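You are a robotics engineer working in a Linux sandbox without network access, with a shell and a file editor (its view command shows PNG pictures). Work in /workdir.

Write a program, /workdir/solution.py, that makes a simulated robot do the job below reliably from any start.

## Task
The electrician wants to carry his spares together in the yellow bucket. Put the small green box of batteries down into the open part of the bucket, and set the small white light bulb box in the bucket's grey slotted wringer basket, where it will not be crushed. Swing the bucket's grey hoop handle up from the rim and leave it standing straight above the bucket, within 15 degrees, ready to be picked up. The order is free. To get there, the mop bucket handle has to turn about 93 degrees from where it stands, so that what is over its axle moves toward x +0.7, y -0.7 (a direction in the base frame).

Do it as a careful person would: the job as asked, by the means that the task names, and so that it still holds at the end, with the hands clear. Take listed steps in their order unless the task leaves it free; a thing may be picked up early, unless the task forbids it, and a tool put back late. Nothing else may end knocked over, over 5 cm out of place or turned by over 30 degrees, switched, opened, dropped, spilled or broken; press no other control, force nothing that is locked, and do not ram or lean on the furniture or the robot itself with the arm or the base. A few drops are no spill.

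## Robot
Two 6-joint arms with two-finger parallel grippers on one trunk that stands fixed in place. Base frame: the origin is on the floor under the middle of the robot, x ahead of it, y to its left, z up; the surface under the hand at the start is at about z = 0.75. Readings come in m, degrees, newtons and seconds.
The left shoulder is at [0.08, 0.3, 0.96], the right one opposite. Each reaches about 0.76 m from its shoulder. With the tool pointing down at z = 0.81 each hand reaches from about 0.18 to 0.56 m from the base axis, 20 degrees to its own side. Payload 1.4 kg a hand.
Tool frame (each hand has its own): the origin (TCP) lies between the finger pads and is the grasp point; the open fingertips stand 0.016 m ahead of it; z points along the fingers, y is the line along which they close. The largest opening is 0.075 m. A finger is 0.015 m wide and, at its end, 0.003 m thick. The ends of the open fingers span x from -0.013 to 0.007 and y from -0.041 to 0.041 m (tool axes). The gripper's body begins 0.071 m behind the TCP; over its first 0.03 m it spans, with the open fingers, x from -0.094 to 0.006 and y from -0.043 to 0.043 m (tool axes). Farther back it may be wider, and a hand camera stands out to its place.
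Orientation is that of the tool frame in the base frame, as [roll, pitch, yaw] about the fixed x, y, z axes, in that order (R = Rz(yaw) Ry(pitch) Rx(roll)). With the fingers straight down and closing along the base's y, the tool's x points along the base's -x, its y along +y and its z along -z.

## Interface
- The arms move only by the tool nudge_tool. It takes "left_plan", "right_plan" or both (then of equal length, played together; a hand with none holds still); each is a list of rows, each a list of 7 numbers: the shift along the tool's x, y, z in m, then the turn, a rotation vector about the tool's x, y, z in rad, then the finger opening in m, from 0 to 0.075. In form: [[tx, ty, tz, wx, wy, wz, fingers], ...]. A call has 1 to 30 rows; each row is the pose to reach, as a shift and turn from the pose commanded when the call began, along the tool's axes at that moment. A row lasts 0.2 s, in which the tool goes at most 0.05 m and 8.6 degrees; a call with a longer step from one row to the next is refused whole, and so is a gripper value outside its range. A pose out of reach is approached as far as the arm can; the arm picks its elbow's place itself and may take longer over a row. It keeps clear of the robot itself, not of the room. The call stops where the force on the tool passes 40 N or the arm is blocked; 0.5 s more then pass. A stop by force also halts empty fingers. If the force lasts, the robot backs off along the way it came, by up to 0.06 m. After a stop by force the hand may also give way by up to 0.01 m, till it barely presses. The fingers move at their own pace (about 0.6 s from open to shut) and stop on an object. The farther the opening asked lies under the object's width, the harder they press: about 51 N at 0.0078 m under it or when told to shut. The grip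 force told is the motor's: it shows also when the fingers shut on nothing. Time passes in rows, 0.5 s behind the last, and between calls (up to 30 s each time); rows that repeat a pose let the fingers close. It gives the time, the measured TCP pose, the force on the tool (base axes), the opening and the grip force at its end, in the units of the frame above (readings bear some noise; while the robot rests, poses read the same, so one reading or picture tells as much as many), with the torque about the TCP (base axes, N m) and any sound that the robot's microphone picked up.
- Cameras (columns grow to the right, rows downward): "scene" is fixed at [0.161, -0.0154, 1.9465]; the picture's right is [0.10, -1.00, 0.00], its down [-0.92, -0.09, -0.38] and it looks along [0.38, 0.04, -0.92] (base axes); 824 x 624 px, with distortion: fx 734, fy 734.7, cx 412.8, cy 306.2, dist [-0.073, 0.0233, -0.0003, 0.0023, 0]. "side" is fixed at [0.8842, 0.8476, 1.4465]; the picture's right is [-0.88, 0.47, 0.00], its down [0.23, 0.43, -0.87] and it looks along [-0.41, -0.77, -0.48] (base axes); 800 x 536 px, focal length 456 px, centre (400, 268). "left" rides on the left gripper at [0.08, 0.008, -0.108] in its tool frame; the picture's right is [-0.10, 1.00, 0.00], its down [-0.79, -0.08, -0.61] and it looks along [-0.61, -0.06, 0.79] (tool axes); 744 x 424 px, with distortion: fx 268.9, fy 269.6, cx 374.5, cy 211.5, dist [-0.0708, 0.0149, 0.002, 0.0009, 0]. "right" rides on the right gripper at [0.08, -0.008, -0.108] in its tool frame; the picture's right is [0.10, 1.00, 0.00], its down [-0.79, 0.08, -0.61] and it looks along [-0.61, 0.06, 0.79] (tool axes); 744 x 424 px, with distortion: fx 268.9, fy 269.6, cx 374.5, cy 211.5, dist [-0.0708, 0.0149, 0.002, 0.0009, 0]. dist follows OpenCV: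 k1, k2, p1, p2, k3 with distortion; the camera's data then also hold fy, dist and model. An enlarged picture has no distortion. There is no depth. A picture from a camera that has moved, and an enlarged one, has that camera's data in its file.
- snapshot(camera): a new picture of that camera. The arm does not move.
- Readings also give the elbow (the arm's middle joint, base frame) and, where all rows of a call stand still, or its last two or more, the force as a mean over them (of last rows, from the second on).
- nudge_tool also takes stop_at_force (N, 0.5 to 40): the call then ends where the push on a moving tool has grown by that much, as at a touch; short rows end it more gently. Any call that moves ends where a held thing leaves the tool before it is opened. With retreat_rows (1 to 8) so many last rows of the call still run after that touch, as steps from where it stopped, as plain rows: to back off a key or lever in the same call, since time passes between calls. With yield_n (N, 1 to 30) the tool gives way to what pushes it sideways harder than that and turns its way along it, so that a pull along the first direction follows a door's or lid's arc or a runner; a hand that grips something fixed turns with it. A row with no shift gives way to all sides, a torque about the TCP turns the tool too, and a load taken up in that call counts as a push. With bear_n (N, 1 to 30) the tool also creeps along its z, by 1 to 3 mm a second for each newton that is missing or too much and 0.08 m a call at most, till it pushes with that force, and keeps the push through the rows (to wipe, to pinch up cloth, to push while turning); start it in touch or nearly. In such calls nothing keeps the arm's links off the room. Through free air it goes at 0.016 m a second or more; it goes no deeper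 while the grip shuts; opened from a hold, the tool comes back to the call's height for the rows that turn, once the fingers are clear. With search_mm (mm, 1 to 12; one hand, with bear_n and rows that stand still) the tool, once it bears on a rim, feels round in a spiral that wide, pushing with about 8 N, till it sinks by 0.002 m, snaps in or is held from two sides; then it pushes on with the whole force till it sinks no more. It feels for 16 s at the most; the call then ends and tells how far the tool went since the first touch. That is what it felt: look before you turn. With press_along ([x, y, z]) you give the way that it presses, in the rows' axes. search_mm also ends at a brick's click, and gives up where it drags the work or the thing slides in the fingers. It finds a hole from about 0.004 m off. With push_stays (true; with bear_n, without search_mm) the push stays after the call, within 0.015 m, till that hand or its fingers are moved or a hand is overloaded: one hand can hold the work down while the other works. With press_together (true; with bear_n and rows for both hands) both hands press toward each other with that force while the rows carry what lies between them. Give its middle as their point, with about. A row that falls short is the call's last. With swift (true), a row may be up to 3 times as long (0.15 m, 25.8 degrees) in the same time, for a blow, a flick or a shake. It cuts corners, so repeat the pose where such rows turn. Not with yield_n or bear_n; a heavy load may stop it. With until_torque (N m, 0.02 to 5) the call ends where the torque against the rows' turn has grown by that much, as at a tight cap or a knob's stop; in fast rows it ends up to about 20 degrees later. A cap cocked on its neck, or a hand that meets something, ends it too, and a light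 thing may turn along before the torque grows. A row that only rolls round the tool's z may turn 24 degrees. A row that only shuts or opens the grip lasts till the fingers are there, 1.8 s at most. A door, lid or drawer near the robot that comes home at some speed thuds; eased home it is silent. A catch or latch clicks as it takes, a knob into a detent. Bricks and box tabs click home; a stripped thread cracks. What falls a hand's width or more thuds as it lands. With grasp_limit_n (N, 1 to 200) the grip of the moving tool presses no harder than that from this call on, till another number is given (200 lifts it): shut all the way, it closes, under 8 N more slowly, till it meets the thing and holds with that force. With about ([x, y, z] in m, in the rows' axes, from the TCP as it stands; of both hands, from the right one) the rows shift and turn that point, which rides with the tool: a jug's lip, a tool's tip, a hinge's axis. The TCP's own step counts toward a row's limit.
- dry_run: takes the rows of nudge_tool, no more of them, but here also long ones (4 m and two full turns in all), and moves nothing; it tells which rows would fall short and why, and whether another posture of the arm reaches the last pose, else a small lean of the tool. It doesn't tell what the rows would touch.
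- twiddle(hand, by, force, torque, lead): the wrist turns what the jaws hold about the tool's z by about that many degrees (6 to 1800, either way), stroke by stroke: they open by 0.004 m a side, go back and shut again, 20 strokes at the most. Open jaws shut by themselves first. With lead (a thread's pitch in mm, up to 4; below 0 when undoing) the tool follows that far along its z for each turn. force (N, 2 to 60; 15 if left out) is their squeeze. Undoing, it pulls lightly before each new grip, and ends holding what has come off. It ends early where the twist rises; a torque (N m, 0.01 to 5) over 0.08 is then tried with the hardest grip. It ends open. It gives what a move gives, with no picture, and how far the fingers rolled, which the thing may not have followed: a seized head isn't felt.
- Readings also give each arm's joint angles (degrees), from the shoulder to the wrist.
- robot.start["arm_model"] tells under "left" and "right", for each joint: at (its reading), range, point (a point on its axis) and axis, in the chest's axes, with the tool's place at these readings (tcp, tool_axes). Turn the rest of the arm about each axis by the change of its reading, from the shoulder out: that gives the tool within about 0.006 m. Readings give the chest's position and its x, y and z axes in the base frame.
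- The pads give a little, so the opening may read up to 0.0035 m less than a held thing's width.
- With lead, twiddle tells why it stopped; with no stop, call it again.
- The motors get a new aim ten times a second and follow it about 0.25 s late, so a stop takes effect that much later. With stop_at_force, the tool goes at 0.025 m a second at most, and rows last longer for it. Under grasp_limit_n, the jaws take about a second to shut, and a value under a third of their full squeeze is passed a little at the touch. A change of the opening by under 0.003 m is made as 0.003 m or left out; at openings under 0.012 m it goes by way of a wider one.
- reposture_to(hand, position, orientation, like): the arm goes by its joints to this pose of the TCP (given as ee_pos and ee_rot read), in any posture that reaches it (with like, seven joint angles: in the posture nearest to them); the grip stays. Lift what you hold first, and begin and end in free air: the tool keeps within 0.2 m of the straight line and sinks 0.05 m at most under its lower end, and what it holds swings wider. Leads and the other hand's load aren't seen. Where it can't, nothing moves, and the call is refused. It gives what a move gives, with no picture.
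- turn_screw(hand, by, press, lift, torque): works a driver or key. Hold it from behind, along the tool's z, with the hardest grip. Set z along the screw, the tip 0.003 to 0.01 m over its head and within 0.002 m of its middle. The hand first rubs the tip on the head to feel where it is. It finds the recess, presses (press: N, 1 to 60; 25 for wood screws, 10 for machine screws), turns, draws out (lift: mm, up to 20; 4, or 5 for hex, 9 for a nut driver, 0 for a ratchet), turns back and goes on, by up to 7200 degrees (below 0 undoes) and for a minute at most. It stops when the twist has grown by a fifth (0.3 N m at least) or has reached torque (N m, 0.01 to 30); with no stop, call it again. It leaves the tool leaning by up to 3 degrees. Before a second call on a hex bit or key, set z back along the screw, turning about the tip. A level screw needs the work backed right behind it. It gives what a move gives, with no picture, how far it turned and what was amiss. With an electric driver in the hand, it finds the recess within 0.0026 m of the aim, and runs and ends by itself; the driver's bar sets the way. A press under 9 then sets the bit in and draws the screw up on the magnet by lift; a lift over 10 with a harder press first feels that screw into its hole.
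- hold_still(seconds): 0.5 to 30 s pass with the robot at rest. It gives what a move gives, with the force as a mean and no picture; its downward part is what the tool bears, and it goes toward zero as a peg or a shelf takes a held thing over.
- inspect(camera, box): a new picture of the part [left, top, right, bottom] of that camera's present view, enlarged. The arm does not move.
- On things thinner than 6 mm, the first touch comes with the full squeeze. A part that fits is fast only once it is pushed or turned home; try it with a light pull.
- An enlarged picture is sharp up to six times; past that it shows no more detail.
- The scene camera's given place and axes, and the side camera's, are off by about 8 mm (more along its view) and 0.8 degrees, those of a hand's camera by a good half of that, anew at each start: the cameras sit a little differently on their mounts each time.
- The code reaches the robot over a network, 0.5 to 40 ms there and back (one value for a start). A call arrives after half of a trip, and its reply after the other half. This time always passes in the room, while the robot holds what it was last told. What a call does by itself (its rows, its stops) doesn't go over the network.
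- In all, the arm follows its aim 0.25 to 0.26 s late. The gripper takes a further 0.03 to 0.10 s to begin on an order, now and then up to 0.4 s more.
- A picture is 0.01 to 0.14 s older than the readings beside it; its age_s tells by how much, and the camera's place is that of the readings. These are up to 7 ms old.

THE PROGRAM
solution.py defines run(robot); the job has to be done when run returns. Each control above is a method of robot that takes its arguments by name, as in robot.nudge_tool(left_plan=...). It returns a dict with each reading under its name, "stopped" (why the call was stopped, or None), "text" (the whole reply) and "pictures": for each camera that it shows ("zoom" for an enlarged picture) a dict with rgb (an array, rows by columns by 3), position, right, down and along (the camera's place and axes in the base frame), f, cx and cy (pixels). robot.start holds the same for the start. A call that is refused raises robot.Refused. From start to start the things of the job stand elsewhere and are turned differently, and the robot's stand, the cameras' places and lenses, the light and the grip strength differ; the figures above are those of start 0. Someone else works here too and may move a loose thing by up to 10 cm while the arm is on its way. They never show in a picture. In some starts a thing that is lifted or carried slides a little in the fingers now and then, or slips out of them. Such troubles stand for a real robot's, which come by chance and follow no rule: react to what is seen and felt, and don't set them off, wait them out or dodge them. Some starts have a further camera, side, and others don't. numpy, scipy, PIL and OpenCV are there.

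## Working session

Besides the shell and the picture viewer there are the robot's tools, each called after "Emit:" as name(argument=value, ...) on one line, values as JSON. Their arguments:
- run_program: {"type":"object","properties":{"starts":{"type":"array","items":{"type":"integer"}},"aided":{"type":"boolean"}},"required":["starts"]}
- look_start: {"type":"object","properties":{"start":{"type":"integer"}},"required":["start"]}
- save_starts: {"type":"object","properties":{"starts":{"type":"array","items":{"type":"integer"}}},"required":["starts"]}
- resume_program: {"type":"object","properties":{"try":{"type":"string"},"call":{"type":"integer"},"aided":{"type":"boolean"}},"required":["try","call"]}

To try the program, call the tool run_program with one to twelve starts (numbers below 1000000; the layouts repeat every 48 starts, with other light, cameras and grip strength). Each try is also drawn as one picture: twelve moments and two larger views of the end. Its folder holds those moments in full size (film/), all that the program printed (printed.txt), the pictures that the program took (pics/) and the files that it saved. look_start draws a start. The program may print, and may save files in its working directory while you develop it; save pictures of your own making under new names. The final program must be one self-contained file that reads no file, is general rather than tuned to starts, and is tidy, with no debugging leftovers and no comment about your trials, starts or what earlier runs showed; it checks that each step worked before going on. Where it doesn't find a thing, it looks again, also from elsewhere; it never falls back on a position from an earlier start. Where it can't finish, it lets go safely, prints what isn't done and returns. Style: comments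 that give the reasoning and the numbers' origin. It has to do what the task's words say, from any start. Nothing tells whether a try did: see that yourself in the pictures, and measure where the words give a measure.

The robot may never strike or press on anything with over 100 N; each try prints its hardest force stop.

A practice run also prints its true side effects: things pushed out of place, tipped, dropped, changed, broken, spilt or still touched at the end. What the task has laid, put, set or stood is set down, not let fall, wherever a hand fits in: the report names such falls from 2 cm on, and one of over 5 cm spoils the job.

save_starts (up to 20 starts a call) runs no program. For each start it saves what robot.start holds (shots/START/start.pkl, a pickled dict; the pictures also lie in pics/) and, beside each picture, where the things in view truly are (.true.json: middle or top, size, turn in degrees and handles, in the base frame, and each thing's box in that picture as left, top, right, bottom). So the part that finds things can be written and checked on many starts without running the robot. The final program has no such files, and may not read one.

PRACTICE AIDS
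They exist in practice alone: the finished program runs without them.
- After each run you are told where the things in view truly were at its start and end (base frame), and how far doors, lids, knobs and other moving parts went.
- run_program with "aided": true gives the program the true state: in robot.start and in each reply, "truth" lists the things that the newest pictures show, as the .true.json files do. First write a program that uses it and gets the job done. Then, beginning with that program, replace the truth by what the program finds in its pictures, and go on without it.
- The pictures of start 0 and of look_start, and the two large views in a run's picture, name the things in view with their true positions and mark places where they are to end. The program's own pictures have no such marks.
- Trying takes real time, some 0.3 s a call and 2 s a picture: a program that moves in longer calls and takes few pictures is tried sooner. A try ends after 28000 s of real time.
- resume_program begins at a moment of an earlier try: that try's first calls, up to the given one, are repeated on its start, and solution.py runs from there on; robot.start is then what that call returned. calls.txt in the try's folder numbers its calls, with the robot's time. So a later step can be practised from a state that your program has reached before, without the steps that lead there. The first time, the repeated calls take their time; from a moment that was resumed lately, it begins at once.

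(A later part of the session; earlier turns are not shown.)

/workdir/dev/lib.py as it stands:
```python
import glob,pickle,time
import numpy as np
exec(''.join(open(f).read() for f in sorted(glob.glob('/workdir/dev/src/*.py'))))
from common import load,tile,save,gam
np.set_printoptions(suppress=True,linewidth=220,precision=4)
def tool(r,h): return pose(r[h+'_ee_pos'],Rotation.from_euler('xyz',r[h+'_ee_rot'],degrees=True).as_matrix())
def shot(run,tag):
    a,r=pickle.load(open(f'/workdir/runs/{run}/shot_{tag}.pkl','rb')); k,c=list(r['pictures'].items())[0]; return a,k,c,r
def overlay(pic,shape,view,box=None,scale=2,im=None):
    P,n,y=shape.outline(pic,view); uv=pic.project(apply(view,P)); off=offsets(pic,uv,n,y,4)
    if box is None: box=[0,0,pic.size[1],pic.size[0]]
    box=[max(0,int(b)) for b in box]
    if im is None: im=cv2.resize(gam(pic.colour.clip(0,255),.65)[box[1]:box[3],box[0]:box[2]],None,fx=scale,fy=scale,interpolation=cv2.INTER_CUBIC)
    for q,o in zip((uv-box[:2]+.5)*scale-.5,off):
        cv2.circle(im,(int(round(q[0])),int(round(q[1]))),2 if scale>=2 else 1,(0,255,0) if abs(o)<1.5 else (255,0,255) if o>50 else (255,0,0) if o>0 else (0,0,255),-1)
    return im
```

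```bash
cd /workdir; cut -c1-165 runs/012_start18/printed.txt | sed -n '19,84p' | sed 's/follow //'
```

```text
  30.5 #15   find_bucket 
  30.5 #16    measure_bucket True 0.93 [ 0.6455 -0.0316 44.9074] true ([0.648, -0.024], 45.0, 0, 93.0) L [0.6 0.  0.5 1.  0.8 0.8] R [-0.4  0.  -0.   2.2 -0.1 -4.1]
  30.5 #16   pick 
  30.5 #16    open 0.075
  30.5 #18    enlarged [ 0.3803 -0.1596  0.8   ]: [(0.75, [0.381, -0.159, 0.8])]
  30.5 #19    enlarged [0.8606 0.023  0.8   ]: [(0.44, [0.859, 0.024, 0.8])]
  30.5 #20    enlarged [ 0.3805 -0.1569  0.775 ]: [(0.74, [0.381, -0.159, 0.8])]
  30.5 #21    enlarged [ 0.3802 -0.1571  0.775 ]: [(0.74, [0.381, -0.159, 0.8])]
  30.5 #22    enlarged [0.3251 0.1393 0.8   ]: [(0.45, [0.296, 0.141, 0.8])]
  43.9 #23    r err [3.3 3.6 6. ] 0.5deg sag [ 0. -1. -3.] q [ 24. -36. 154.  17.  91.   1.] F [3.7, 2.2, 3.2] w 0.0751
  43.9 #24    see_box [ 0.3813 -0.1533  0.8041] yaw 45.2 up [-0. -0.  1.] true ([0.384, -0.151, 0.8], 45.0, 0)
  43.9 #24    handle bulb box
  46.9 #25     r err [-0.4 -3.7 -2.7] 0.3deg sag [ 1.  1. -1.] q [ 15.  -9. 134.  23.  73. -26.] F [-4.8, 0.4, -2.8] w 0.0751
  46.9 #26     see_box [ 0.3801 -0.1533  0.8013] yaw 44.8 up [ 0.   -0.01  1.  ] true ([0.384, -0.151, 0.8], 45.0, 0)
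  49.3 #27     r err [1.  0.9 1.4] 0.5deg sag [-1.  1. -1.] q [ 16.  -9. 135.  22.  73. -24.] F [4.2, -0.1, 0.3] w 0.0751
  51.5 #28     r err [-0.2  0.  -2. ] 0.5deg sag [ 3.  3. -0.] q [ 20.   9. 137.   2.  76. -20.] F [-4.0, -4.3, 0.4] w 0.0751
  53.8 #29     grip (10, np.float64(0.042), np.float64(0.055)) True w 0.0493
  55.8 #30     r err [-2.6 -1.  -2.4] 0.3deg sag [4. 2. 8.] q [ 19.  -1. 131.  17.  75. -21.] F [-0.4, 0.2, -3.2] w 0.0493
  55.8 #30    handle True load [0.0119 0.     0.0287] yaw 180.0 up [ 0.58  0.   -0.81]
  55.8 #30   lower 
  60.5 #31    r err [ 1.9  4.9 -9.8] 1.0deg sag [ 0.  0. 12.] q [23. 39. 32. 55. 90.  0.] F [4.7, 1.2, 0.6] w 0.0493
  60.5 #32    in_hand step [ 0.0001  0.0001  0.0003  0.0078 -0.0036 -0.0034] like 0.59 true ([0.604, -0.073, 1.091], 23.0, 17)
  60.5 #32    measure_bucket True 0.88 [ 0.6453 -0.0269 44.6856] true ([0.648, -0.024], 45.0, 0, 93.0) L [0.6 0.1 0.4 1.  0.8 0.8] R [-0.5  0.2 -0.   2.2 -0.2 -4.4]
  60.5 #32    descent clearance 0.0203 end [-0.0771  0.0048  0.992 ] yaw 157.9 up [-0.61  0.01 -0.79]
  63.8 #33    r err [-2.5 -1.3  3.1] 0.1deg sag [-2. -1. 14.] q [23. 38. 32. 50. 90.  1.] F [0.6, 0.6, -0.9] w 0.0493
  64.5 #34    r err [ 2.3  0.9 -6.7] 0.3deg sag [-0. -0.  9.] q [23. 38. 34. 48. 90.  1.] F [8.3, 3.0, 3.4] w 0.0493
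  65.7 #35    r err [-3.1 -2.9  4.7] 0.5deg sag [ 2. -1.  7.] q [23. 39. 34. 51. 90.  1.] F [5.0, 2.9, 4.2] w 0.0493
  66.4 #36    r err [-0.7  0.4  7.2] 0.8deg sag [ 1.  2. -0.] q [23. 40. 31. 52. 90.  1.] F [-2.4, -1.8, -2.0] w 0.0493
  66.4 #37    in_hand step [0. 0. 0. 0. 0. 0.] like 0.56 true ([0.616, -0.065, 1.099], 22.0, 20)
  66.4 #37    measure_bucket True 0.78 [ 0.6448 -0.0273 44.821 ] true ([0.648, -0.024], 45.0, 0, 93.0) L [0.6 0.1 0.4 1.  0.8 0.8] R [-0.5  0.2  0.   2.4 -0.2 -4.5]
  68.9 #38    r err [ 0.2 -1.2 -2.7] 0.9deg sag [ 2. -1. -4.] q [23. 44. 30. 56. 90.  0.] F [5.4, 2.1, 3.9] w 0.0493
  70.1 #39    r err [ 3.1  2.1 -6.9] 0.4deg sag [-1.  3.  5.] q [23. 45. 36. 53. 90.  0.] F [12.2, 5.6, 5.4] w 0.0493
  71.0 #40    r err [-1.9 -0.5 12.8] 1.0deg sag [ 0.  0. -4.] q [23. 45. 31. 57. 90.  1.] F [4.1, 1.4, 1.4] w 0.0493
Trouble with setting the bulb box in the basket: the hand is held up 0.079 m over the floor.
  71.0 #40  stow_bulb 
  71.0 #40   find_bucket 
  71.9 #41    r err [  0.2  -1.9 -11. ] 1.4deg sag [ 0. -0. 15.] q [23. 43. 35. 53. 90.  0.] F [0.7, 0.2, -2.0] w 0.0493
  73.1 #42    r err [-1.3  2.6 13.1] 1.7deg sag [-0.  0.  9.] q [23. 40. 30. 52. 91.  1.] F [3.0, 0.4, 0.4] w 0.0493
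  74.0 #43    r err [ 2.  -0.9 -8.4] 1.0deg sag [-2. -3. 11.] q [23. 39. 33. 49. 90.  1.] F [10.3, 4.2, 6.0] w 0.0493
  78.2 #44    r err [-5.7  1.3 -0.9] 0.5deg sag [0. 1. 3.] q [-25. -11.  91.  50.  89.  -0.] F [4.8, -0.3, 6.1] w 0.0493
  78.2 #45    measure_bucket True 0.93 [ 0.6455 -0.0295 44.8497] true ([0.648, -0.024], 45.0, 0, 93.0) L [0.6 0.1 0.4 1.  0.8 0.8] R [-0.6  0.2  0.   2.4 -0.2 -4.5]
  78.2 #45   lower 
  84.1 #46    r err [-0.   5.5  0.7] 0.9deg sag [ 2.  1. -1.] q [23. 38. 33. 53. 91.  1.] F [-9.5, -4.9, -7.0] w 0.0493
  84.1 #47    in_hand step [0. 0. 0. 0. 0. 0.] like 0.63 true ([0.602, -0.067, 1.106], 22.0, 20)
  84.1 #47    measure_bucket True 0.84 [ 0.6457 -0.0308 45.1672] true ([0.648, -0.024], 45.0, 0, 93.0) L [0.7 0.1 0.4 1.  0.8 0.9] R [-0.5  0.2 -0.   2.3  0.1 -4.5]
  84.1 #47    descent clearance 0.0204 end [-0.0766  0.0048  0.992 ] yaw 157.6 up [-0.6   0.01 -0.8 ]
  86.9 #48    r err [ 5.2 -1.3  2.6] 0.4deg sag [ 1. -1.  0.] q [22. 41. 26. 53. 89. -1.] F [-4.9, -1.6, -5.1] w 0.0493
  87.7 #49    r err [ -4.8  -0.7 -10.2] 2.0deg sag [-1.  1. 15.] q [23. 37. 34. 51. 90. -0.] F [10.7, 4.4, 5.9] w 0.0493
  88.7 #50    r err [ 0.2 -0.8  8. ] 1.6deg sag [ 3. -0. -2.] q [22. 39. 34. 51. 89. -0.] F [-9.8, -4.9, -7.0] w 0.0493
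  89.5 #51    r err [-0.1  1.8  2.3] 0.4deg sag [ 1.  1. -4.] q [23. 40. 31. 53. 90. -0.] F [1.6, 0.7, 1.7] w 0.0493
  89.5 #52    in_hand step [0. 0. 0. 0. 0. 0.] like 0.66 true ([0.613, -0.068, 1.094], 23.0, 19)
  89.5 #52    measure_bucket True 0.83 [ 0.6459 -0.0303 45.2855] true ([0.648, -0.024], 45.0, 0, 93.0) L [0.7 0.1 0.4 1.  0.8 0.9] R [-0.6  0.2 -0.   2.4  0.2 -4.6]
  91.8 #53    r err [ 0.1 -2.5 -9.4] 1.3deg sag [ 1. -0. -1.] q [22. 43. 33. 56. 89. -1.] F [-11.9, -5.3, -7.8] w 0.0493
  92.5 #54    r err [ 1.   2.1 -3.3] 0.3deg sag [-0.  1.  9.] q [23. 43. 32. 55. 90. -0.] F [0.4, 0.1, -1.0] w 0.0493
  93.7 #55    r err [-1.8 -1.6  6.6] 0.6deg sag [ 2. -1. -4.] q [22. 44. 33. 57. 89. -1.] F [3.2, 2.2, 3.4] w 0.0493
  94.4 #56    r err [0.6 1.4 3.1] 0.6deg sag [ 1.  2. -1.] q [23. 45. 32. 57. 90.  0.] F [-8.5, -4.3, -5.9] w 0.0493
  94.4 #57    in_hand step [0. 0. 0. 0. 0. 0.] like 0.67 true ([0.607, -0.071, 1.029], 23.0, 10)
  94.4 #57    measure_bucket True 0.75 [ 0.6447 -0.029  45.2773] true ([0.648, -0.024], 45.0, 0, 93.0) L [0.7 0.1 0.4 1.  0.9 0.9] R [-0.7  0.2 -0.   2.3  0.1 -4.5]
  96.8 #58    r err [-1.  -0.1 -5.2] 1.1deg sag [-0.  2. -2.] q [23. 49. 33. 59. 89. -0.] F [-7.1, -3.6, -3.4] w 0.0493
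  97.5 #59    r err [ 2.1  0.3 -1.7] 0.5deg sag [ 1.  1. 14.] q [22. 47. 35. 56. 90. -0.] F [5.0, 2.7, 1.0] w 0.0493
  98.7 #60    r err [-3.7 -0.1  1.5] 0.2deg sag [ 2.  2. -2.] q [23. 49. 37. 57. 89. -0.] F [-9.4, -3.4, -4.4] w 0.0493
  99.6 #61    r err [3.2 1.  1. ] 0.3deg sag [ 1.  2. 11.] q [23. 49. 37. 56. 89. -0.] F [7.7, 3.5, 2.7] w 0.0493
 100.8 #62    relax r err [-0.4 -1.7  2.4] 0.3deg sag [ 0.  2. -2.] q [23. 49. 36. 57. 89. -1.] F [-10.7, -4.9, -3.9] w 0.0493
 101.8 #63    open 0.065
 102.5 #64    r err [-0.2  0.2 -0.4] 0.4deg sag [ 1. -0. -6.] q [22. 49. 36. 57. 89. -0.] F [-11.9, -5.2, -5.1] w 0.0653
 103.8 #65    r err [-1.5  0.3 -2. ] 0.6deg sag [-0.  2.  8.] q [23. 48. 34. 58. 90. -0.] F [-2.0, -1.8, -2.0] w 0.0653
```

```bash
cd /workdir; cut -c1-165 runs/012_start18/printed.txt | sed -n '112,250p' | sed 's/follow //' | grep -v enlarged
```

```text
 138.4 #89    l err [ -0.3   1.6 -12.7] 1.6deg sag [-2.  1. 11.] q [12. 59. 40.  9. 75. -4.] F [12.5, -2.4, 1.1] w 0.0551
 139.3 #90    l err [-1.  -1.2 -0.9] 0.3deg sag [-1. -2. 18.] q [12. 58. 40.  9. 75. -4.] F [-6.2, 1.6, -3.1] w 0.0551
 140.5 #91    grip (200, 0.007, 0.022) True w 0.0110
 140.5 #91    drag [0.1769 0.0304 1.0142] yaw 108.0 up [-0.96  0.   -0.28]
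 149.8 #93     l err [  8.2 -18.7   1.3] 6.9deg sag [-8. 17. -3.] q [ 39.  23.  87.  44. 160.  70.] F [-1.8, 4.5, 0.1] w 0.0101
 149.8 #94     measure_bucket True 0.89 [  0.6039  -0.0058 120.5354] true ([0.607, 0.0], 121.0, 0, 93.0) L [0.8 0.1 0.4 0.9 1.  1.2] R [-0.7  0.1 -0.   2.3  0.  -4.5
 152.2 #95     l err [ 11.9 -18.1   1.6] 7.4deg sag [-13.  21.  -0.] q [ 37.  14. 102.  25. 158.  56.] F [5.0, -9.2, -1.4] w 0.0099
 152.2 #96     measure_bucket True 0.90 [  0.5889   0.009  117.4188] true ([0.593, 0.016], 117.0, 0, 93.0) L [0.8 0.1 0.4 0.9 1.  1.2] R [-0.7  0.1 -0.   2.3  0.  -4
 154.1 #97    relax l err [ 0.5 -1.4 -0.2] 0.3deg sag [-0.  1.  0.] q [ 37.  14. 102.  24. 158.  56.] F [-2.8, 2.4, 0.4] w 0.0099
 155.3 #98    open 0.055
 156.6 #99    l err [-1.1 -0.6 -1.5] 0.5deg sag [0. 0. 2.] q [ 41.  14.  90.  45. 160.  65.] F [-2.1, 6.6, -3.2] w 0.0548
 156.6 #99    find_bucket 
 159.8 #100    l err [-2.7  2.3  3.3] 1.2deg sag [ 1. -0. -0.] q [-25. -11.  90.  49.  90.  -1.] F [2.7, 0.2, 3.6] w 0.0548
 159.8 #101    measure_bucket True 0.90 [  0.5889   0.0104 117.3519] true ([0.593, 0.016], 117.0, 0, 93.0) L [0.8 0.1 0.4 0.9 1.  1.2] R [-0.7  0.1 -0.   2.3  0.1 -4
 159.8 #101  pick 
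 162.7 #102   open 0.075
 170.3 #109   l err [-2.4 -6.1 -1.4] 0.6deg sag [  1.   1. -10.] q [ 2. 45. 73. 17. 90.  1.] F [-2.1, 0.0, 2.6] w 0.0748
 170.3 #110   see_box [0.7568 0.2819 0.7774] yaw 130.3 up [ 0.   -0.01  1.  ] true ([0.758, 0.288, 0.78], -49.0, 0)
 170.3 #110   handle battery box
 173.9 #111    l err [ 2.1  5.2 -0.6] 0.9deg sag [ 2.  2. -3.] q [-11.  60.  64.   5.  52. -27.] F [-9.3, -3.4, 1.6] w 0.0748
 173.9 #112    see_box [0.7559 0.2814 0.7784] yaw 130.1 up [-0.01 -0.01  1.  ] true ([0.758, 0.288, 0.78], -49.0, 0)
 176.7 #113    l err [ 0.1 -1.3  0. ] 0.4deg sag [-1.  3. -5.] q [-12.  63.  59.  10.  46. -32.] F [-10.5, -3.8, 0.9] w 0.0748
 178.6 #114    l err [-3.8  0.1 -2.7] 0.8deg sag [ 1. -2. -4.] q [ -8.  83.  30.  16.  49. -27.] F [-13.8, -1.8, 2.9] w 0.0748
 179.4 #115    l err [1.7 0.5 4.8] 0.6deg sag [-0. -2. -9.] q [ -8.  83.  28.  16.  49. -27.] F [-10.4, -1.1, 2.0] w 0.0748
 180.1 #116    l err [ -6.1  -0.2 -14.4] 2.1deg sag [ 2. -2. -1.] q [ -8.  84.  29.  17.  49. -27.] F [7.6, 1.5, -0.9] w 0.0748
 180.1 #116    open 0.075
 181.9 #117    l err [7.4 3.9 6.2] 1.3deg sag [2. 0. 9.] q [-12.  64.  56.  11.  46. -32.] F [10.7, 2.4, -0.9] w 0.0748
 181.9 #117   handle False load 
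 181.9 #117   open 0.075
 184.0 #118   l err [ 0.7 -2.8 -1.7] 0.2deg sag [-2. -2.  7.] q [ 2. 45. 73. 17. 90.  0.] F [-3.1, 0.6, -1.8] w 0.0748
 184.0 #119   see_box [0.7572 0.2811 0.7782] yaw 130.2 up [-0.   -0.01  1.  ] true ([0.758, 0.288, 0.78], -49.0, 0)
 184.0 #119   handle battery box
 187.7 #120    l err [ 2.4  4.  10.1] 1.3deg sag [ 1. -1. -5.] q [-11.  59.  64.   6.  52. -27.] F [-1.2, -1.4, 2.8] w 0.0748
 187.7 #121    see_box [0.7556 0.2825 0.7782] yaw 130.2 up [-0.01 -0.01  1.  ] true ([0.758, 0.288, 0.78], -49.0, 0)
 190.1 #122    l err [-1.8 -1.9 -1.2] 0.5deg sag [ 0.  0. -7.] q [-12.  62.  60.  10.  46. -31.] F [-13.5, -5.4, 2.1] w 0.0748
 192.1 #123    l err [-1.5 -2.6 -3.4] 0.3deg sag [ 0. -2. -5.] q [ -8.  83.  30.  15.  49. -27.] F [-16.8, -2.9, 3.7] w 0.0748
 192.8 #124    l err [1.8 1.8 5.5] 0.4deg sag [ -2.   3. -10.] q [ -8.  84.  27.  17.  49. -27.] F [-2.1, -0.4, 0.9] w 0.0748
 193.6 #125    l err [ 2.5 -1.1  5.7] 0.6deg sag [-1. -2. -6.] q [ -8.  84.  27.  17.  49. -27.] F [-3.3, -1.0, 0.3] w 0.0748
 196.8 #126    grip (20, np.float64(0.032), np.float64(0.045)) True w 0.0403
 198.5 #127    l err [-10.2   0.2 -33.9] 4.1deg sag [ 9.  3. 34.] q [ -8.  78.  34.  22.  49. -27.] F [-2.3, -1.8, -4.4] w 0.0400
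 198.5 #127   handle True load [-0.0017  0.      0.0234] yaw 0.1 up [-0.87 -0.   -0.49]
 198.5 #127  lower 
 206.2 #129   l err [-5.   1.6 11.3] 1.5deg sag [ 1. -3. 21.] q [16. 32. 33. 70. 87. 44.] F [-1.2, 1.1, -3.8] w 0.0400
 206.2 #130   in_hand step [-0. -0.  0.  0.  0.  0.] like 0.40 true ([0.552, 0.123, 1.133], 2.0, 39)
 206.2 #130   measure_bucket True 0.82 [  0.5818   0.0101 118.1245] true ([0.593, 0.016], 117.0, 0, 93.0) L [0.7 0.1 0.3 1.2 0.8 1.1] R [-0.7  0.1  0.   2.3 -0.  -4.
 206.2 #130   descent clearance 0.0094 end [0.0388 0.0409 0.8294] yaw 125.1 up [ 0.29 -0.1  -0.95]
 209.9 #131   l err [ 1.2 -1.5 -2.8] 0.3deg sag [ 4. -3. 13.] q [17. 34. 32. 73. 88. 46.] F [3.2, -0.8, 1.6] w 0.0400
 211.5 #132   l err [ 0.   2.  -1.8] 0.6deg sag [ 5. -1.  9.] q [17. 36. 31. 76. 88. 45.] F [1.7, -1.5, -0.2] w 0.0400
 211.5 #133   in_hand step [-0.0018  0.0003  0.0102 -0.0018  0.243   0.0018] like 0.51 true ([0.546, 0.123, 1.096], 5.0, 42)
 211.5 #133   measure_bucket True 0.79 [  0.5846   0.0107 118.0087] true ([0.593, 0.016], 117.0, 0, 93.0) L [0.8 0.  0.3 1.3 0.8 1. ] R [-0.7  0.1  0.   2.3 -0.  -4.
 213.6 #134   l err [ 4.9 -0.8 -1. ] 0.6deg sag [ 1. -2. 15.] q [17. 41. 28. 78. 87. 45.] F [7.5, -2.6, 2.1] w 0.0400
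 214.3 #135   l err [-2.9 -0.3  2.8] 0.3deg sag [-1. -3. 17.] q [17. 40. 29. 79. 87. 45.] F [6.3, -1.7, 1.1] w 0.0400
 215.5 #136   l err [-0.6 -0.6 -0.8] 0.3deg sag [ 3. -5. 10.] q [17. 42. 31. 78. 86. 47.] F [1.2, -0.4, -0.5] w 0.0400
 215.5 #137   in_hand step [ 0.0001 -0.0001 -0.0001 -0.0018  0.0063 -0.0016] like 0.54 true ([0.545, 0.112, 1.045], 6.0, 47)
 215.5 #137   measure_bucket True 0.80 [  0.5848   0.0099 117.6532] true ([0.593, 0.016], 117.0, 0, 93.0) L [ 0.7 -0.1  0.3  1.4  0.6  1.1] R [-0.7  0.1  0.   2.3  0
 217.7 #138   l err [ 3.5 -0.5  4.3] 1.1deg sag [ 0. -5.  8.] q [18. 48. 25. 81. 84. 47.] F [-5.1, 0.6, -5.2] w 0.0400
 218.5 #139   l err [ 0.9 -0.8 -5.4] 0.6deg sag [-0. -4. 20.] q [18. 48. 26. 81. 84. 47.] F [6.9, -0.7, 0.5] w 0.0400
 219.4 #140   l err [3.1 0.2 1. ] 0.8deg sag [-1. -5.  8.] q [18. 50. 27. 81. 82. 49.] F [6.0, -1.0, 0.5] w 0.0400
 220.8 #141   l err [-0.4  1.  -1.6] 0.2deg sag [-1. -6. 10.] q [20. 52. 30. 79. 78. 49.] F [10.9, -2.1, 1.3] w 0.0400
 222.1 #142   l err [-2.1  1.5  3.4] 0.5deg sag [-0. -2.  6.] q [20. 55. 30. 80. 73. 48.] F [6.5, -2.6, -0.5] w 0.0400
 222.9 #143   l err [ 3.2 -2.2 -6.2] 0.3deg sag [ 0. -1. 12.] q [20. 56. 30. 78. 73. 48.] F [8.8, -3.5, 0.2] w 0.0400
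 224.5 #144   l err [ 4.2 -0.4  8.9] 1.7deg sag [-1. -2.  9.] q [19. 61. 27. 78. 67. 52.] F [-12.3, 2.0, -4.7] w 0.0400
 225.4 #145   l err [ -4.9   1.7 -16.9] 2.4deg sag [ 1. -3. 21.] q [19. 61. 33. 76. 67. 52.] F [14.6, -4.6, -0.4] w 0.0400
Trouble with putting the battery box in the bucket: the hand is held up 0.086 m over the floor.
 225.4 #145 stow_battery 
 225.4 #145  find_bucket 
 226.8 #146   l err [-3.8  0.1 16.7] 1.6deg sag [-0. -4. 17.] q [20. 53. 32. 79. 72. 48.] F [-5.8, 2.1, -5.2] w 0.0400
 227.9 #147   l err [-1.9 -0.4  0.2] 0.3deg sag [ 2. -4.  7.] q [20. 53. 29. 80. 79. 49.] F [-10.2, 4.6, -5.0] w 0.0400
 229.1 #148   l err [-0.7  1.9  8.8] 0.7deg sag [ 3. -1.  9.] q [18. 50. 25. 83. 82. 49.] F [-4.2, 1.2, -4.5] w 0.0400
 230.0 #149   l err [  1.2  -0.7 -11.6] 1.3deg sag [ 4. -1. 17.] q [18. 48. 28. 80. 84. 47.] F [7.7, -2.6, 1.7] w 0.0400
 231.2 #150   l err [-0.2 -0.3  4.1] 0.6deg sag [ 3.  0. 13.] q [17. 43. 28. 80. 86. 46.] F [8.9, -3.5, 2.4] w 0.0400
 232.1 #151   l err [-0.2 -1.2 -3.6] 0.7deg sag [ 2.  2. 17.] q [17. 40. 30. 78. 87. 46.] F [8.3, -2.9, 1.9] w 0.0400
 233.3 #152   l err [-1.2 -0.4 -1.6] 0.5deg sag [ 2. -0. 19.] q [17. 36. 32. 75. 88. 45.] F [-2.5, 1.5, -6.2] w 0.0400
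 234.3 #153   l err [0.5 1.8 4.4] 0.6deg sag [ 1.  0. 21.] q [17. 34. 31. 73. 88. 45.] F [-3.3, -0.5, -6.1] w 0.0400
 237.6 #154   l err [-6.  -3.2 -1.7] 0.8deg sag [ 6.  4. 13.] q [-25. -11.  91.  51.  89.  -0.] F [0.6, -2.0, -2.1] w 0.0400
 237.6 #155   measure_bucket True 0.90 [  0.5877   0.0108 117.4793] true ([0.593, 0.016], 117.0, 0, 93.0) L [ 0.7 -0.1  0.3  1.4  0.6  1.1] R [-0.7  0.1  0.   2.3  0
 237.6 #155  lower 
 242.8 #156   l err [ 3.6 -4.6 -3.3] 0.4deg sag [ 3. -3. 10.] q [17. 35. 32. 70. 87. 44.] F [-7.9, 2.1, -8.5] w 0.0400
 242.8 #157   in_hand step [ 0.0007 -0.     -0.0007  0.0028  0.0263  0.0056] like 0.53 true ([0.562, 0.118, 1.118], 3.0, 39)
 242.8 #157   measure_bucket True 0.86 [  0.5836   0.0107 117.7506] true ([0.593, 0.016], 117.0, 0, 93.0) L [ 0.7 -0.1  0.2  1.6  0.7  1. ] R [-0.6  0.1  0.   2.3  0
 242.8 #157   descent clearance 0.0080 end [0.0391 0.0485 0.8325] yaw 126.7 up [ 0.32 -0.07 -0.94]
 246.3 #158   l err [-0.5  3.6 -5.6] 1.2deg sag [ 1.  0. 21.] q [16. 33. 33. 72. 88. 45.] F [10.9, -3.9, 5.4] w 0.0400
 247.3 #159   l err [-0.6 -2.4 11.9] 2.0deg sag [ 3. -4. 15.] q [17. 32. 31. 71. 87. 45.] F [-9.5, 3.5, -10.3] w 0.0400
Trouble with putting the battery box in the bucket: the hand is held up 0.329 m over the floor.
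 247.3 #159 stow_battery 
 247.3 #159  find_bucket 
 250.6 #160   l err [-0.8 -1.7 -4.7] 1.3deg sag [ 3.  5. 14.] q [-25. -10.  90.  51.  90.   1.] F [6.0, 0.3, 4.2] w 0.0400
 250.6 #161   measure_bucket True 0.91 [  0.5874   0.0112 117.5191] true ([0.593, 0.016], 117.0, 0, 93.0) L [ 0.7 -0.1  0.2  1.6  0.7  1. ] R [-0.6  0.1  0.   2.3  0
 250.6 #161  lower 
 257.0 #162   l err [ 1.8 -0.9 -1.3] 0.9deg sag [ 3. -2. 11.] q [16. 34. 32. 71. 87. 43.] F [2.1, 0.2, -0.8] w 0.0400
 257.0 #163   in_hand step [-0.0008  0.0002  0.0007  0.0011 -0.0423 -0.0085] like 0.56 true ([0.56, 0.121, 1.119], 3.0, 39)
 257.0 #163   measure_bucket True 0.84 [  0.5826   0.011  117.8356] true ([0.593, 0.016], 117.0, 0, 93.0) L [ 0.6 -0.1  0.2  1.7  0.7  0.9] R [-0.6  0.1  0.   2.3 -0
 257.0 #163   descent clearance 0.0083 end [0.0392 0.048  0.833 ] yaw 126.0 up [ 0.32 -0.08 -0.94]
 260.5 #164   l err [ 0.9  0.4 -7.8] 1.5deg sag [-2.  0. 23.] q [16. 34. 32. 72. 88. 45.] F [6.6, -1.2, 0.9] w 0.0400
 261.2 #165   l err [-0.1 -0.7  4.3] 0.8deg sag [ 0. -1. 21.] q [16. 33. 32. 71. 87. 45.] F [-2.1, 1.2, -6.4] w 0.0400
 262.6 #166   l err [-0.3  3.  -2.3] 0.6deg sag [ 5.  1. 10.] q [16. 34. 32. 75. 88. 44.] F [-9.6, 1.7, -7.3] w 0.0400
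 262.6 #167   in_hand step [-0.0002 -0.      0.0002 -0.003   0.0034  0.0022] like 0.53 true ([0.548, 0.128, 1.106], 5.0, 40)
 262.6 #167   measure_bucket True 0.78 [  0.583    0.0122 117.7642] true ([0.593, 0.016], 117.0, 0, 93.0) L [ 0.7 -0.2  0.2  1.8  0.6  0.9] R [-0.6  0.1  0.1  2.3 -0
 264.9 #168   l err [ 2.2 -3.1  5.4] 0.9deg sag [ 2. -2. 10.] q [16. 38. 28. 78. 87. 45.] F [6.1, -1.9, 0.5] w 0.0400
 265.7 #169   l err [ 0.2  2.9 -4.9] 0.6deg sag [ 3.  1. 21.] q [16. 36. 35. 75. 87. 44.] F [8.7, -3.1, 3.1] w 0.0400
 266.9 #170   l err [0.6 0.3 7.3] 1.3deg sag [ 1. -6.  7.] q [17. 39. 32. 77. 86. 46.] F [-3.0, 2.0, -3.8] w 0.0400
 267.6 #171   l err [ 0.9 -1.2 -4.1] 0.8deg sag [ 0. -4. 10.] q [17. 42. 30. 79. 85. 46.] F [-3.9, 1.5, -4.4] w 0.0400
 267.6 #172   in_hand step [-0.0003  0.0003  0.0003 -0.0054 -0.0205 -0.0062] like 0.55 true ([0.547, 0.116, 1.05], 5.0, 46)
 267.6 #172   measure_bucket True 0.79 [  0.5835   0.0111 117.5029] true ([0.593, 0.016], 117.0, 0, 93.0) L [ 0.6 -0.2  0.2  1.8  0.5  1. ] R [-0.6  0.1  0.   2.3  0
 269.9 #173   l err [-2.   2.1 -9.7] 1.4deg sag [ 1. -6. 15.] q [17. 43. 34. 78. 84. 47.] F [-6.6, 2.4, -6.9] w 0.0400
 270.6 #174   l err [ 0.4 -0.3  5.1] 0.9deg sag [ 2. -6. 16.] q [17. 44. 30. 79. 84. 47.] F [-2.6, 1.3, -4.9] w 0.0400
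 272.0 #175   l err [ 0.4 -0.9  8.8] 1.5deg sag [ 3. -5.  6.] q [18. 46. 31. 80. 82. 49.] F [-6.8, 3.5, -4.6] w 0.0400
 272.8 #176   l err [-0.1  1.3 -4.1] 0.5deg sag [ 4. -2. 10.] q [17. 47. 31. 80. 82. 49.] F [-9.3, 1.6, -6.3] w 0.0400
 274.2 #177   l err [ 6.7 -3.   2.3] 1.5deg sag [-1. -5.  9.] q [20. 53. 27. 80. 78. 48.] F [7.9, -2.3, 0.4] w 0.0400
 275.0 #178   l err [-3.9  3.7 -8.9] 1.8deg sag [ 3. -4. 23.] q [20. 50. 34. 78. 78. 48.] F [-1.5, 0.8, -3.2] w 0.0400
 276.3 #179   l err [ 3.5 -1.9  8.3] 2.0deg sag [ 2. -2.  9.] q [20. 53. 33. 77. 72. 48.] F [-8.2, 1.5, -5.2] w 0.0400
 277.1 #180   l err [-4.9  1.4 -7.1] 1.9deg sag [ 2. -2. 11.] q [19. 54. 34. 78. 72. 48.] F [6.0, -2.9, 0.2] w 0.0400
 278.4 #181   l err [ 7.  -0.3  5.8] 1.7deg sag [ 1. -4. 11.] q [19. 60. 30. 76. 65. 51.] F [3.5, 0.1, -0.9] w 0.0400
 279.2 #182   l err [-2.7  0.3 -6.6] 1.3deg sag [ 0. -6. 22.] q [19. 60. 33. 76. 66. 51.] F [10.9, -1.4, -1.2] w 0.0400
 281.7 #183   l err [ 1.4 -0.9  6.2] 0.9deg sag [-0. -2. 11.] q [19. 64. 29. 80. 62. 67.] F [7.2, -1.8, -1.4] w 0.0400
 282.5 #184   l err [ 0.7 -0.2  0.9] 0.4deg sag [ 0. -2. 16.] q [18. 64. 31. 78. 62. 67.] F [8.1, -1.9, -0.4] w 0.0400
 284.8 #185   l err [-1.7 -0.2  3.8] 0.5deg sag [-0. -4.  5.] q [19. 66. 31. 79. 64. 80.] F [-13.7, 4.7, -2.6] w 0.0400
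 285.6 #186   l err [-1.3 -0.3 -7.1] 0.8deg sag [ 1. -4. 12.] q [19. 68. 31. 78. 65. 81.] F [-1.4, 1.5, -2.5] w 0.0400
 286.6 #187   l err [ 5.7 -1.7  8.1] 1.9deg sag [-1. -4.  4.] q [20. 71. 27. 77. 66. 83.] F [-10.6, 4.3, -2.3] w 0.0400
 287.3 #188   l err [-4.8  1.5 -6.3] 1.2deg sag [ 3. -5. 17.] q [20. 70. 33. 75. 67. 84.] F [13.1, -3.6, -3.8] w 0.0400
 288.3 #189   l err [ 2.3 -1.9  7.6] 1.0deg sag [-1. -3.  3.] q [21. 72. 29. 76. 70. 85.] F [-6.8, 2.9, -1.1] w 0.0400
 289.0 #190      !! the left forearm leant on something, up to 6 N
 289.0 #190   l err [1.9 0.1 4.4] 0.5deg sag [-4. -2. -6.] q [21. 72. 29. 76. 71. 85.] F [10.4, -2.9, 1.1] w 0.0400
 290.0 #191      !! the left forearm leant on something, up to 7 N
 290.0 #191   l err [-1.   0.6  1.9] 0.3deg sag [-0. -4.  2.] q [21. 72. 30. 75. 71. 85.] F [-10.6, 4.7, -0.5] w 0.0400
 291.1 #192      !! the left forearm leant on something, up to 5 N
 291.1 #192   relax l err [ 1.2  1.7 -1. ] 0.4deg sag [-1. -2.  1.] q [21. 72. 30. 75. 71. 85.] F [-1.8, 1.3, 0.2] w 0.0400
 292.1 #193   open 0.047
 292.8 #194   l err [ 0.3 -1.6  3.9] 0.6deg sag [-6. -2. -6.] q [21. 71. 30. 75. 70. 85.] F [7.3, -1.6, 0.8] w 0.0470
 293.9 #195   l err [ 1.3 -0.9  4.8] 0.3deg sag [-3.  2. -0.] q [20. 71. 27. 78. 67. 84.] F [-8.2, 2.5, 1.1] w 0.0470
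 294.8 #196   l err [ -7.2   0.9 -16.1] 2.7deg sag [ 1.  3. 12.] q [19. 69. 31. 79. 65. 81.] F [-4.5, 1.0, -1.5] w 0.0470
 296.8 #197   l err [3.1 0.4 1.4] 0.8deg sag [ 0.  1. 10.] q [18. 64. 31. 78. 62. 67.] F [7.4, -3.4, -0.4] w 0.0470
 298.9 #198   l err [-1.4 -0.7  2.4] 0.5deg sag [-0. -0.  6.] q [19. 58. 35. 75. 65. 51.] F [7.9, -1.8, 0.9] w 0.0470
 300.5 #199   l err [-0.7 -0.3  7.2] 0.6deg sag [-1.  1.  3.] q [19. 54. 31. 79. 72. 48.] F [11.4, -3.0, 2.9] w 0.0470
```

```bash
cd /workdir; ls runs/012_start18 runs/012_start41 runs/011_start18 runs/010_start0 runs/009_start41; sed -n '30,36p' runs/012_start18/calls.txt | cut -c1-400; cat dev/dry.py | head -80
```

```text
runs/009_start41:
calls.txt
film
film.png
pics
printed.txt
solution.py

runs/010_start0:
calls.txt
film
film.png
pics
printed.txt
shot_a.pkl
shot_b.pkl
shot_deep.pkl
shot_grip114.pkl
shot_grip45.pkl
shot_in0.pkl
shot_in12.pkl
shot_in14.pkl
shot_in3.pkl
shot_in6.pkl
shot_in9.pkl
shot_pre114.pkl
shot_pre45.pkl
shot_swung45.pkl
solution.py

runs/011_start18:
calls.txt
film
film.png
pics
printed.txt
shot_bat0.pkl
shot_bat1.pkl
shot_bulb0.pkl
shot_bulb1.pkl
shot_bulb2.pkl
shot_bulb3.pkl
shot_bulb4.pkl
shot_bulb5.pkl
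shot_bulb6.pkl
shot_end.pkl
shot_end2.pkl
shot_hoop0.pkl
shot_hoop1.pkl
shot_hoop2.pkl
shot_hoop31.pkl
shot_hoop62.pkl
shot_hoop93.pkl
shot_v0.pkl
shot_v1.pkl
shot_v2.pkl
shot_v3.pkl
shot_v4.pkl
solution.py
zoom_bat.pkl
zoom_bul.pkl

runs/012_start18:
calls.txt
film
film.png
pics
printed.txt
solution.py

runs/012_start41:
calls.txt
film
film.png
log.pkl
pics
printed.txt
solution.py
30 55.8 s nudge_tool
31 60.5 s nudge_tool
32 60.6 s snapshot
33 63.8 s nudge_tool
34 64.5 s nudge_tool
35 65.7 s nudge_tool
36 66.4 s nudge_tool
# offline check of the job's logic against an ideal robot with ideal perception
import sys,faulthandler,lib
from lib import *
class Refused(Exception): pass
class R:
    Refused=Refused
    def __init__(s,k,move=None):
        s.start,tr=load(k); s.st={a:b for a,b in s.start.items() if a not in('pictures','arm_model')}; s.st.update(stopped=None,text=''); s.rows=s.calls=s.pics=0
        s.B=np.r_[tr['mop bucket']['centre'][:2],45.]; s.B0=s.B.copy(); s.hoop=93; s.cmd={h:tool(s.st,h) for h in('left','right')}
        s.box={b:pose(tr[b.name]['centre'])@turn('z',tr[b.name]['yaw']) for b in (BATTERY,BULB)}; s.held={'left':None,'right':None}; s.notes={}; s.tag=''
        F=standing(s.B); s.obst={n:(apply(F,(u,v,0))[:2],r,z) for n,u,v,r,z in (('flask',-.204,-.107,.042,.978),('cup',.55,.13,.036,.845),('bottle',.55,-.1,.035,.96),('mug',-.303,-.364,.06,.842))}
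        rng=np.random.default_rng(k); s.f=Arm.FRICTION*rng.uniform(.9,1.3,6); s.q={h:joints_for(s.cmd[h],sg) for h,sg in(('left',1),('right',-1))}
    def note(s,k,v):
        k=s.tag+':'+k; s.notes[k]=min(s.notes.get(k,9),v)
    def nudge_tool(s,grasp_limit_n=None,**kw):
        s.calls+=1
        for h,sg in(('left',1),('right',-1)):
            if h+'_plan' not in kw: continue
            rows=kw[h+'_plan']; assert 1<=len(rows)<=30; T0=last=s.cmd[h]
            for r in rows:
                T=T0@nudged(np.array(r[:6])); d,a=apart(T,last); last=T; s.rows+=1; assert d<.0501 and a<8.61,(d,a); assert 0<=r[6]<=.075
                q=joints_for(T,sg); assert apart(forward(q,sg),T)[0]<1e-4
                C=T; H=s.held[h]; q=q+np.array([0,.3,.3,.2,0,0])*(3.5 if H and H[0] is BATTERY and s.box[BATTERY][2,3]>.782 else 1); q=s.q[h]=np.clip(s.q[h],q-s.f,q+s.f); T=forward(q,sg)
                if leeway(q)<2: s.note('leeway',leeway(q)/1e3)
                w=r[6]; H=s.held[h]
                if w>0: s.held[h]=H=None
                elif H is None and grasp_limit_n:
                    for b,at in s.box.items():
                        if apart(at,T)[0]<.05: H=(b,squared_up(at,T),b.size[1])
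                    loc=apply(inverse(standing(s.B)),T[:3,3])
                    if H is None: H=('lip',inverse(T)@standing(s.B),.014) if grasp_limit_n>100 else ('hoop',None,.008)
                    s.held[h]=H
                if H:
                    w=H[2]
                    if H[0]=='lip': F=T@H[1]@shift(z=1.01); s.B=np.r_[F[:2,3],heading(F[:3,0])]
                    elif H[0]=='hoop':
                        loc=apply(inverse(standing(s.B))@T,(0,0,.008)); s.hoop=np.degrees(np.arctan2(loc[1],loc[2]-.996))
                    else: s.box[H[0]]=T@H[1]
                pts=[hand_points(sg,None if s.tag in('swing','raise_hoop') else w)]+([H[0].surface(H[1])] if H and H[0] in s.box else [])
                P=body(q,sg,np.vstack(pts)); g=bucket_gap(apply(inverse(standing(s.B)),P),s.hoop).min()
                if g<.01: s.note('bucket',g)
                for n,(c,rad,z) in s.obst.items():
                    g=beyond_corner(np.linalg.norm(P[:,:2]-c,axis=1)-rad,P[:,2]-z).min()
                    if g<.02: s.note(n,g)
                g=body(q,sg,hand_points(sg,w))[:,2].min()-.75
                if g<.004: s.note('table',g)
                for b,at in s.box.items():
                    if not(H and H[0] is b) and s.tag not in('handle','lower','put_back'):
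                        g=(np.abs(apply(inverse(at),P))-b.size/2).max(1).min()
                        if g<.012: s.note(b.name,g)
            s.cmd[h]=C; s.st=dict(s.st); s.st[h+'_ee_pos']=list(T[:3,3]); s.st[h+'_ee_rot']=list(Rotation.from_matrix(T[:3,:3]).as_euler('xyz',degrees=True)); s.st[h+'_grip_width']=w
        return s.st
class P:
    fixed=True
    def camera(s,x): return np.eye(4)
    def hide(s,p): pass
def cnt(*a): r.pics+=1; return P()
lib.calibrated_mount=lambda p,s:told_mount(s); lib.Picture=lambda *a,**k:P(); Arm.look=cnt; Job.overview=cnt
lib.bucket_guess=lambda p,c:r.B.copy(); lib.hoop_angle=lambda p,v:r.hoop
def mb(s,p): s.mean[18:]=r.B; return True
Scene.measure_bucket=mb; Scene.hide_bucket=lambda s,p:p
Box.candidates=lambda s,*a:[(.8,r.box[s])]; Box.close_up=lambda s,*a:r.box[s]; Job.enlarged=lambda s,b,p,at:[(.8,at)]
_open=Arm.open
def op(s,w):
    _open(s,w)
    if w==0:
        at=r.box[BATTERY]; radial=heading(at[:3,3]-shoulder(1)); ask=wrap(heading(at[:3,0])-radial+10,180)-10; sense=-np.sign(ask); F=standing((*at[:2,3],radial+ask)); Pv=shift(.009,.02*sense)
        r.box[BATTERY]=F@Pv@turn('z',sense*np.clip(abs(ask),15,40))@inverse(Pv)@shift(z=.78); r.log.append('push')
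Arm.open=op
_d=lib.descent
def de(*a):
    p,c=_d(*a); r.log.append('clr %.0f'%(c*1e3)); return p,c
lib.descent=de
def tagged(n):
    f=getattr(Job,n)
    def g(*a,**k):
        old,r.tag=r.tag,n
        if n in('put_back','swing'): r.log.append(n)
        try: return f(*a,**k)
        finally: r.tag=old
```

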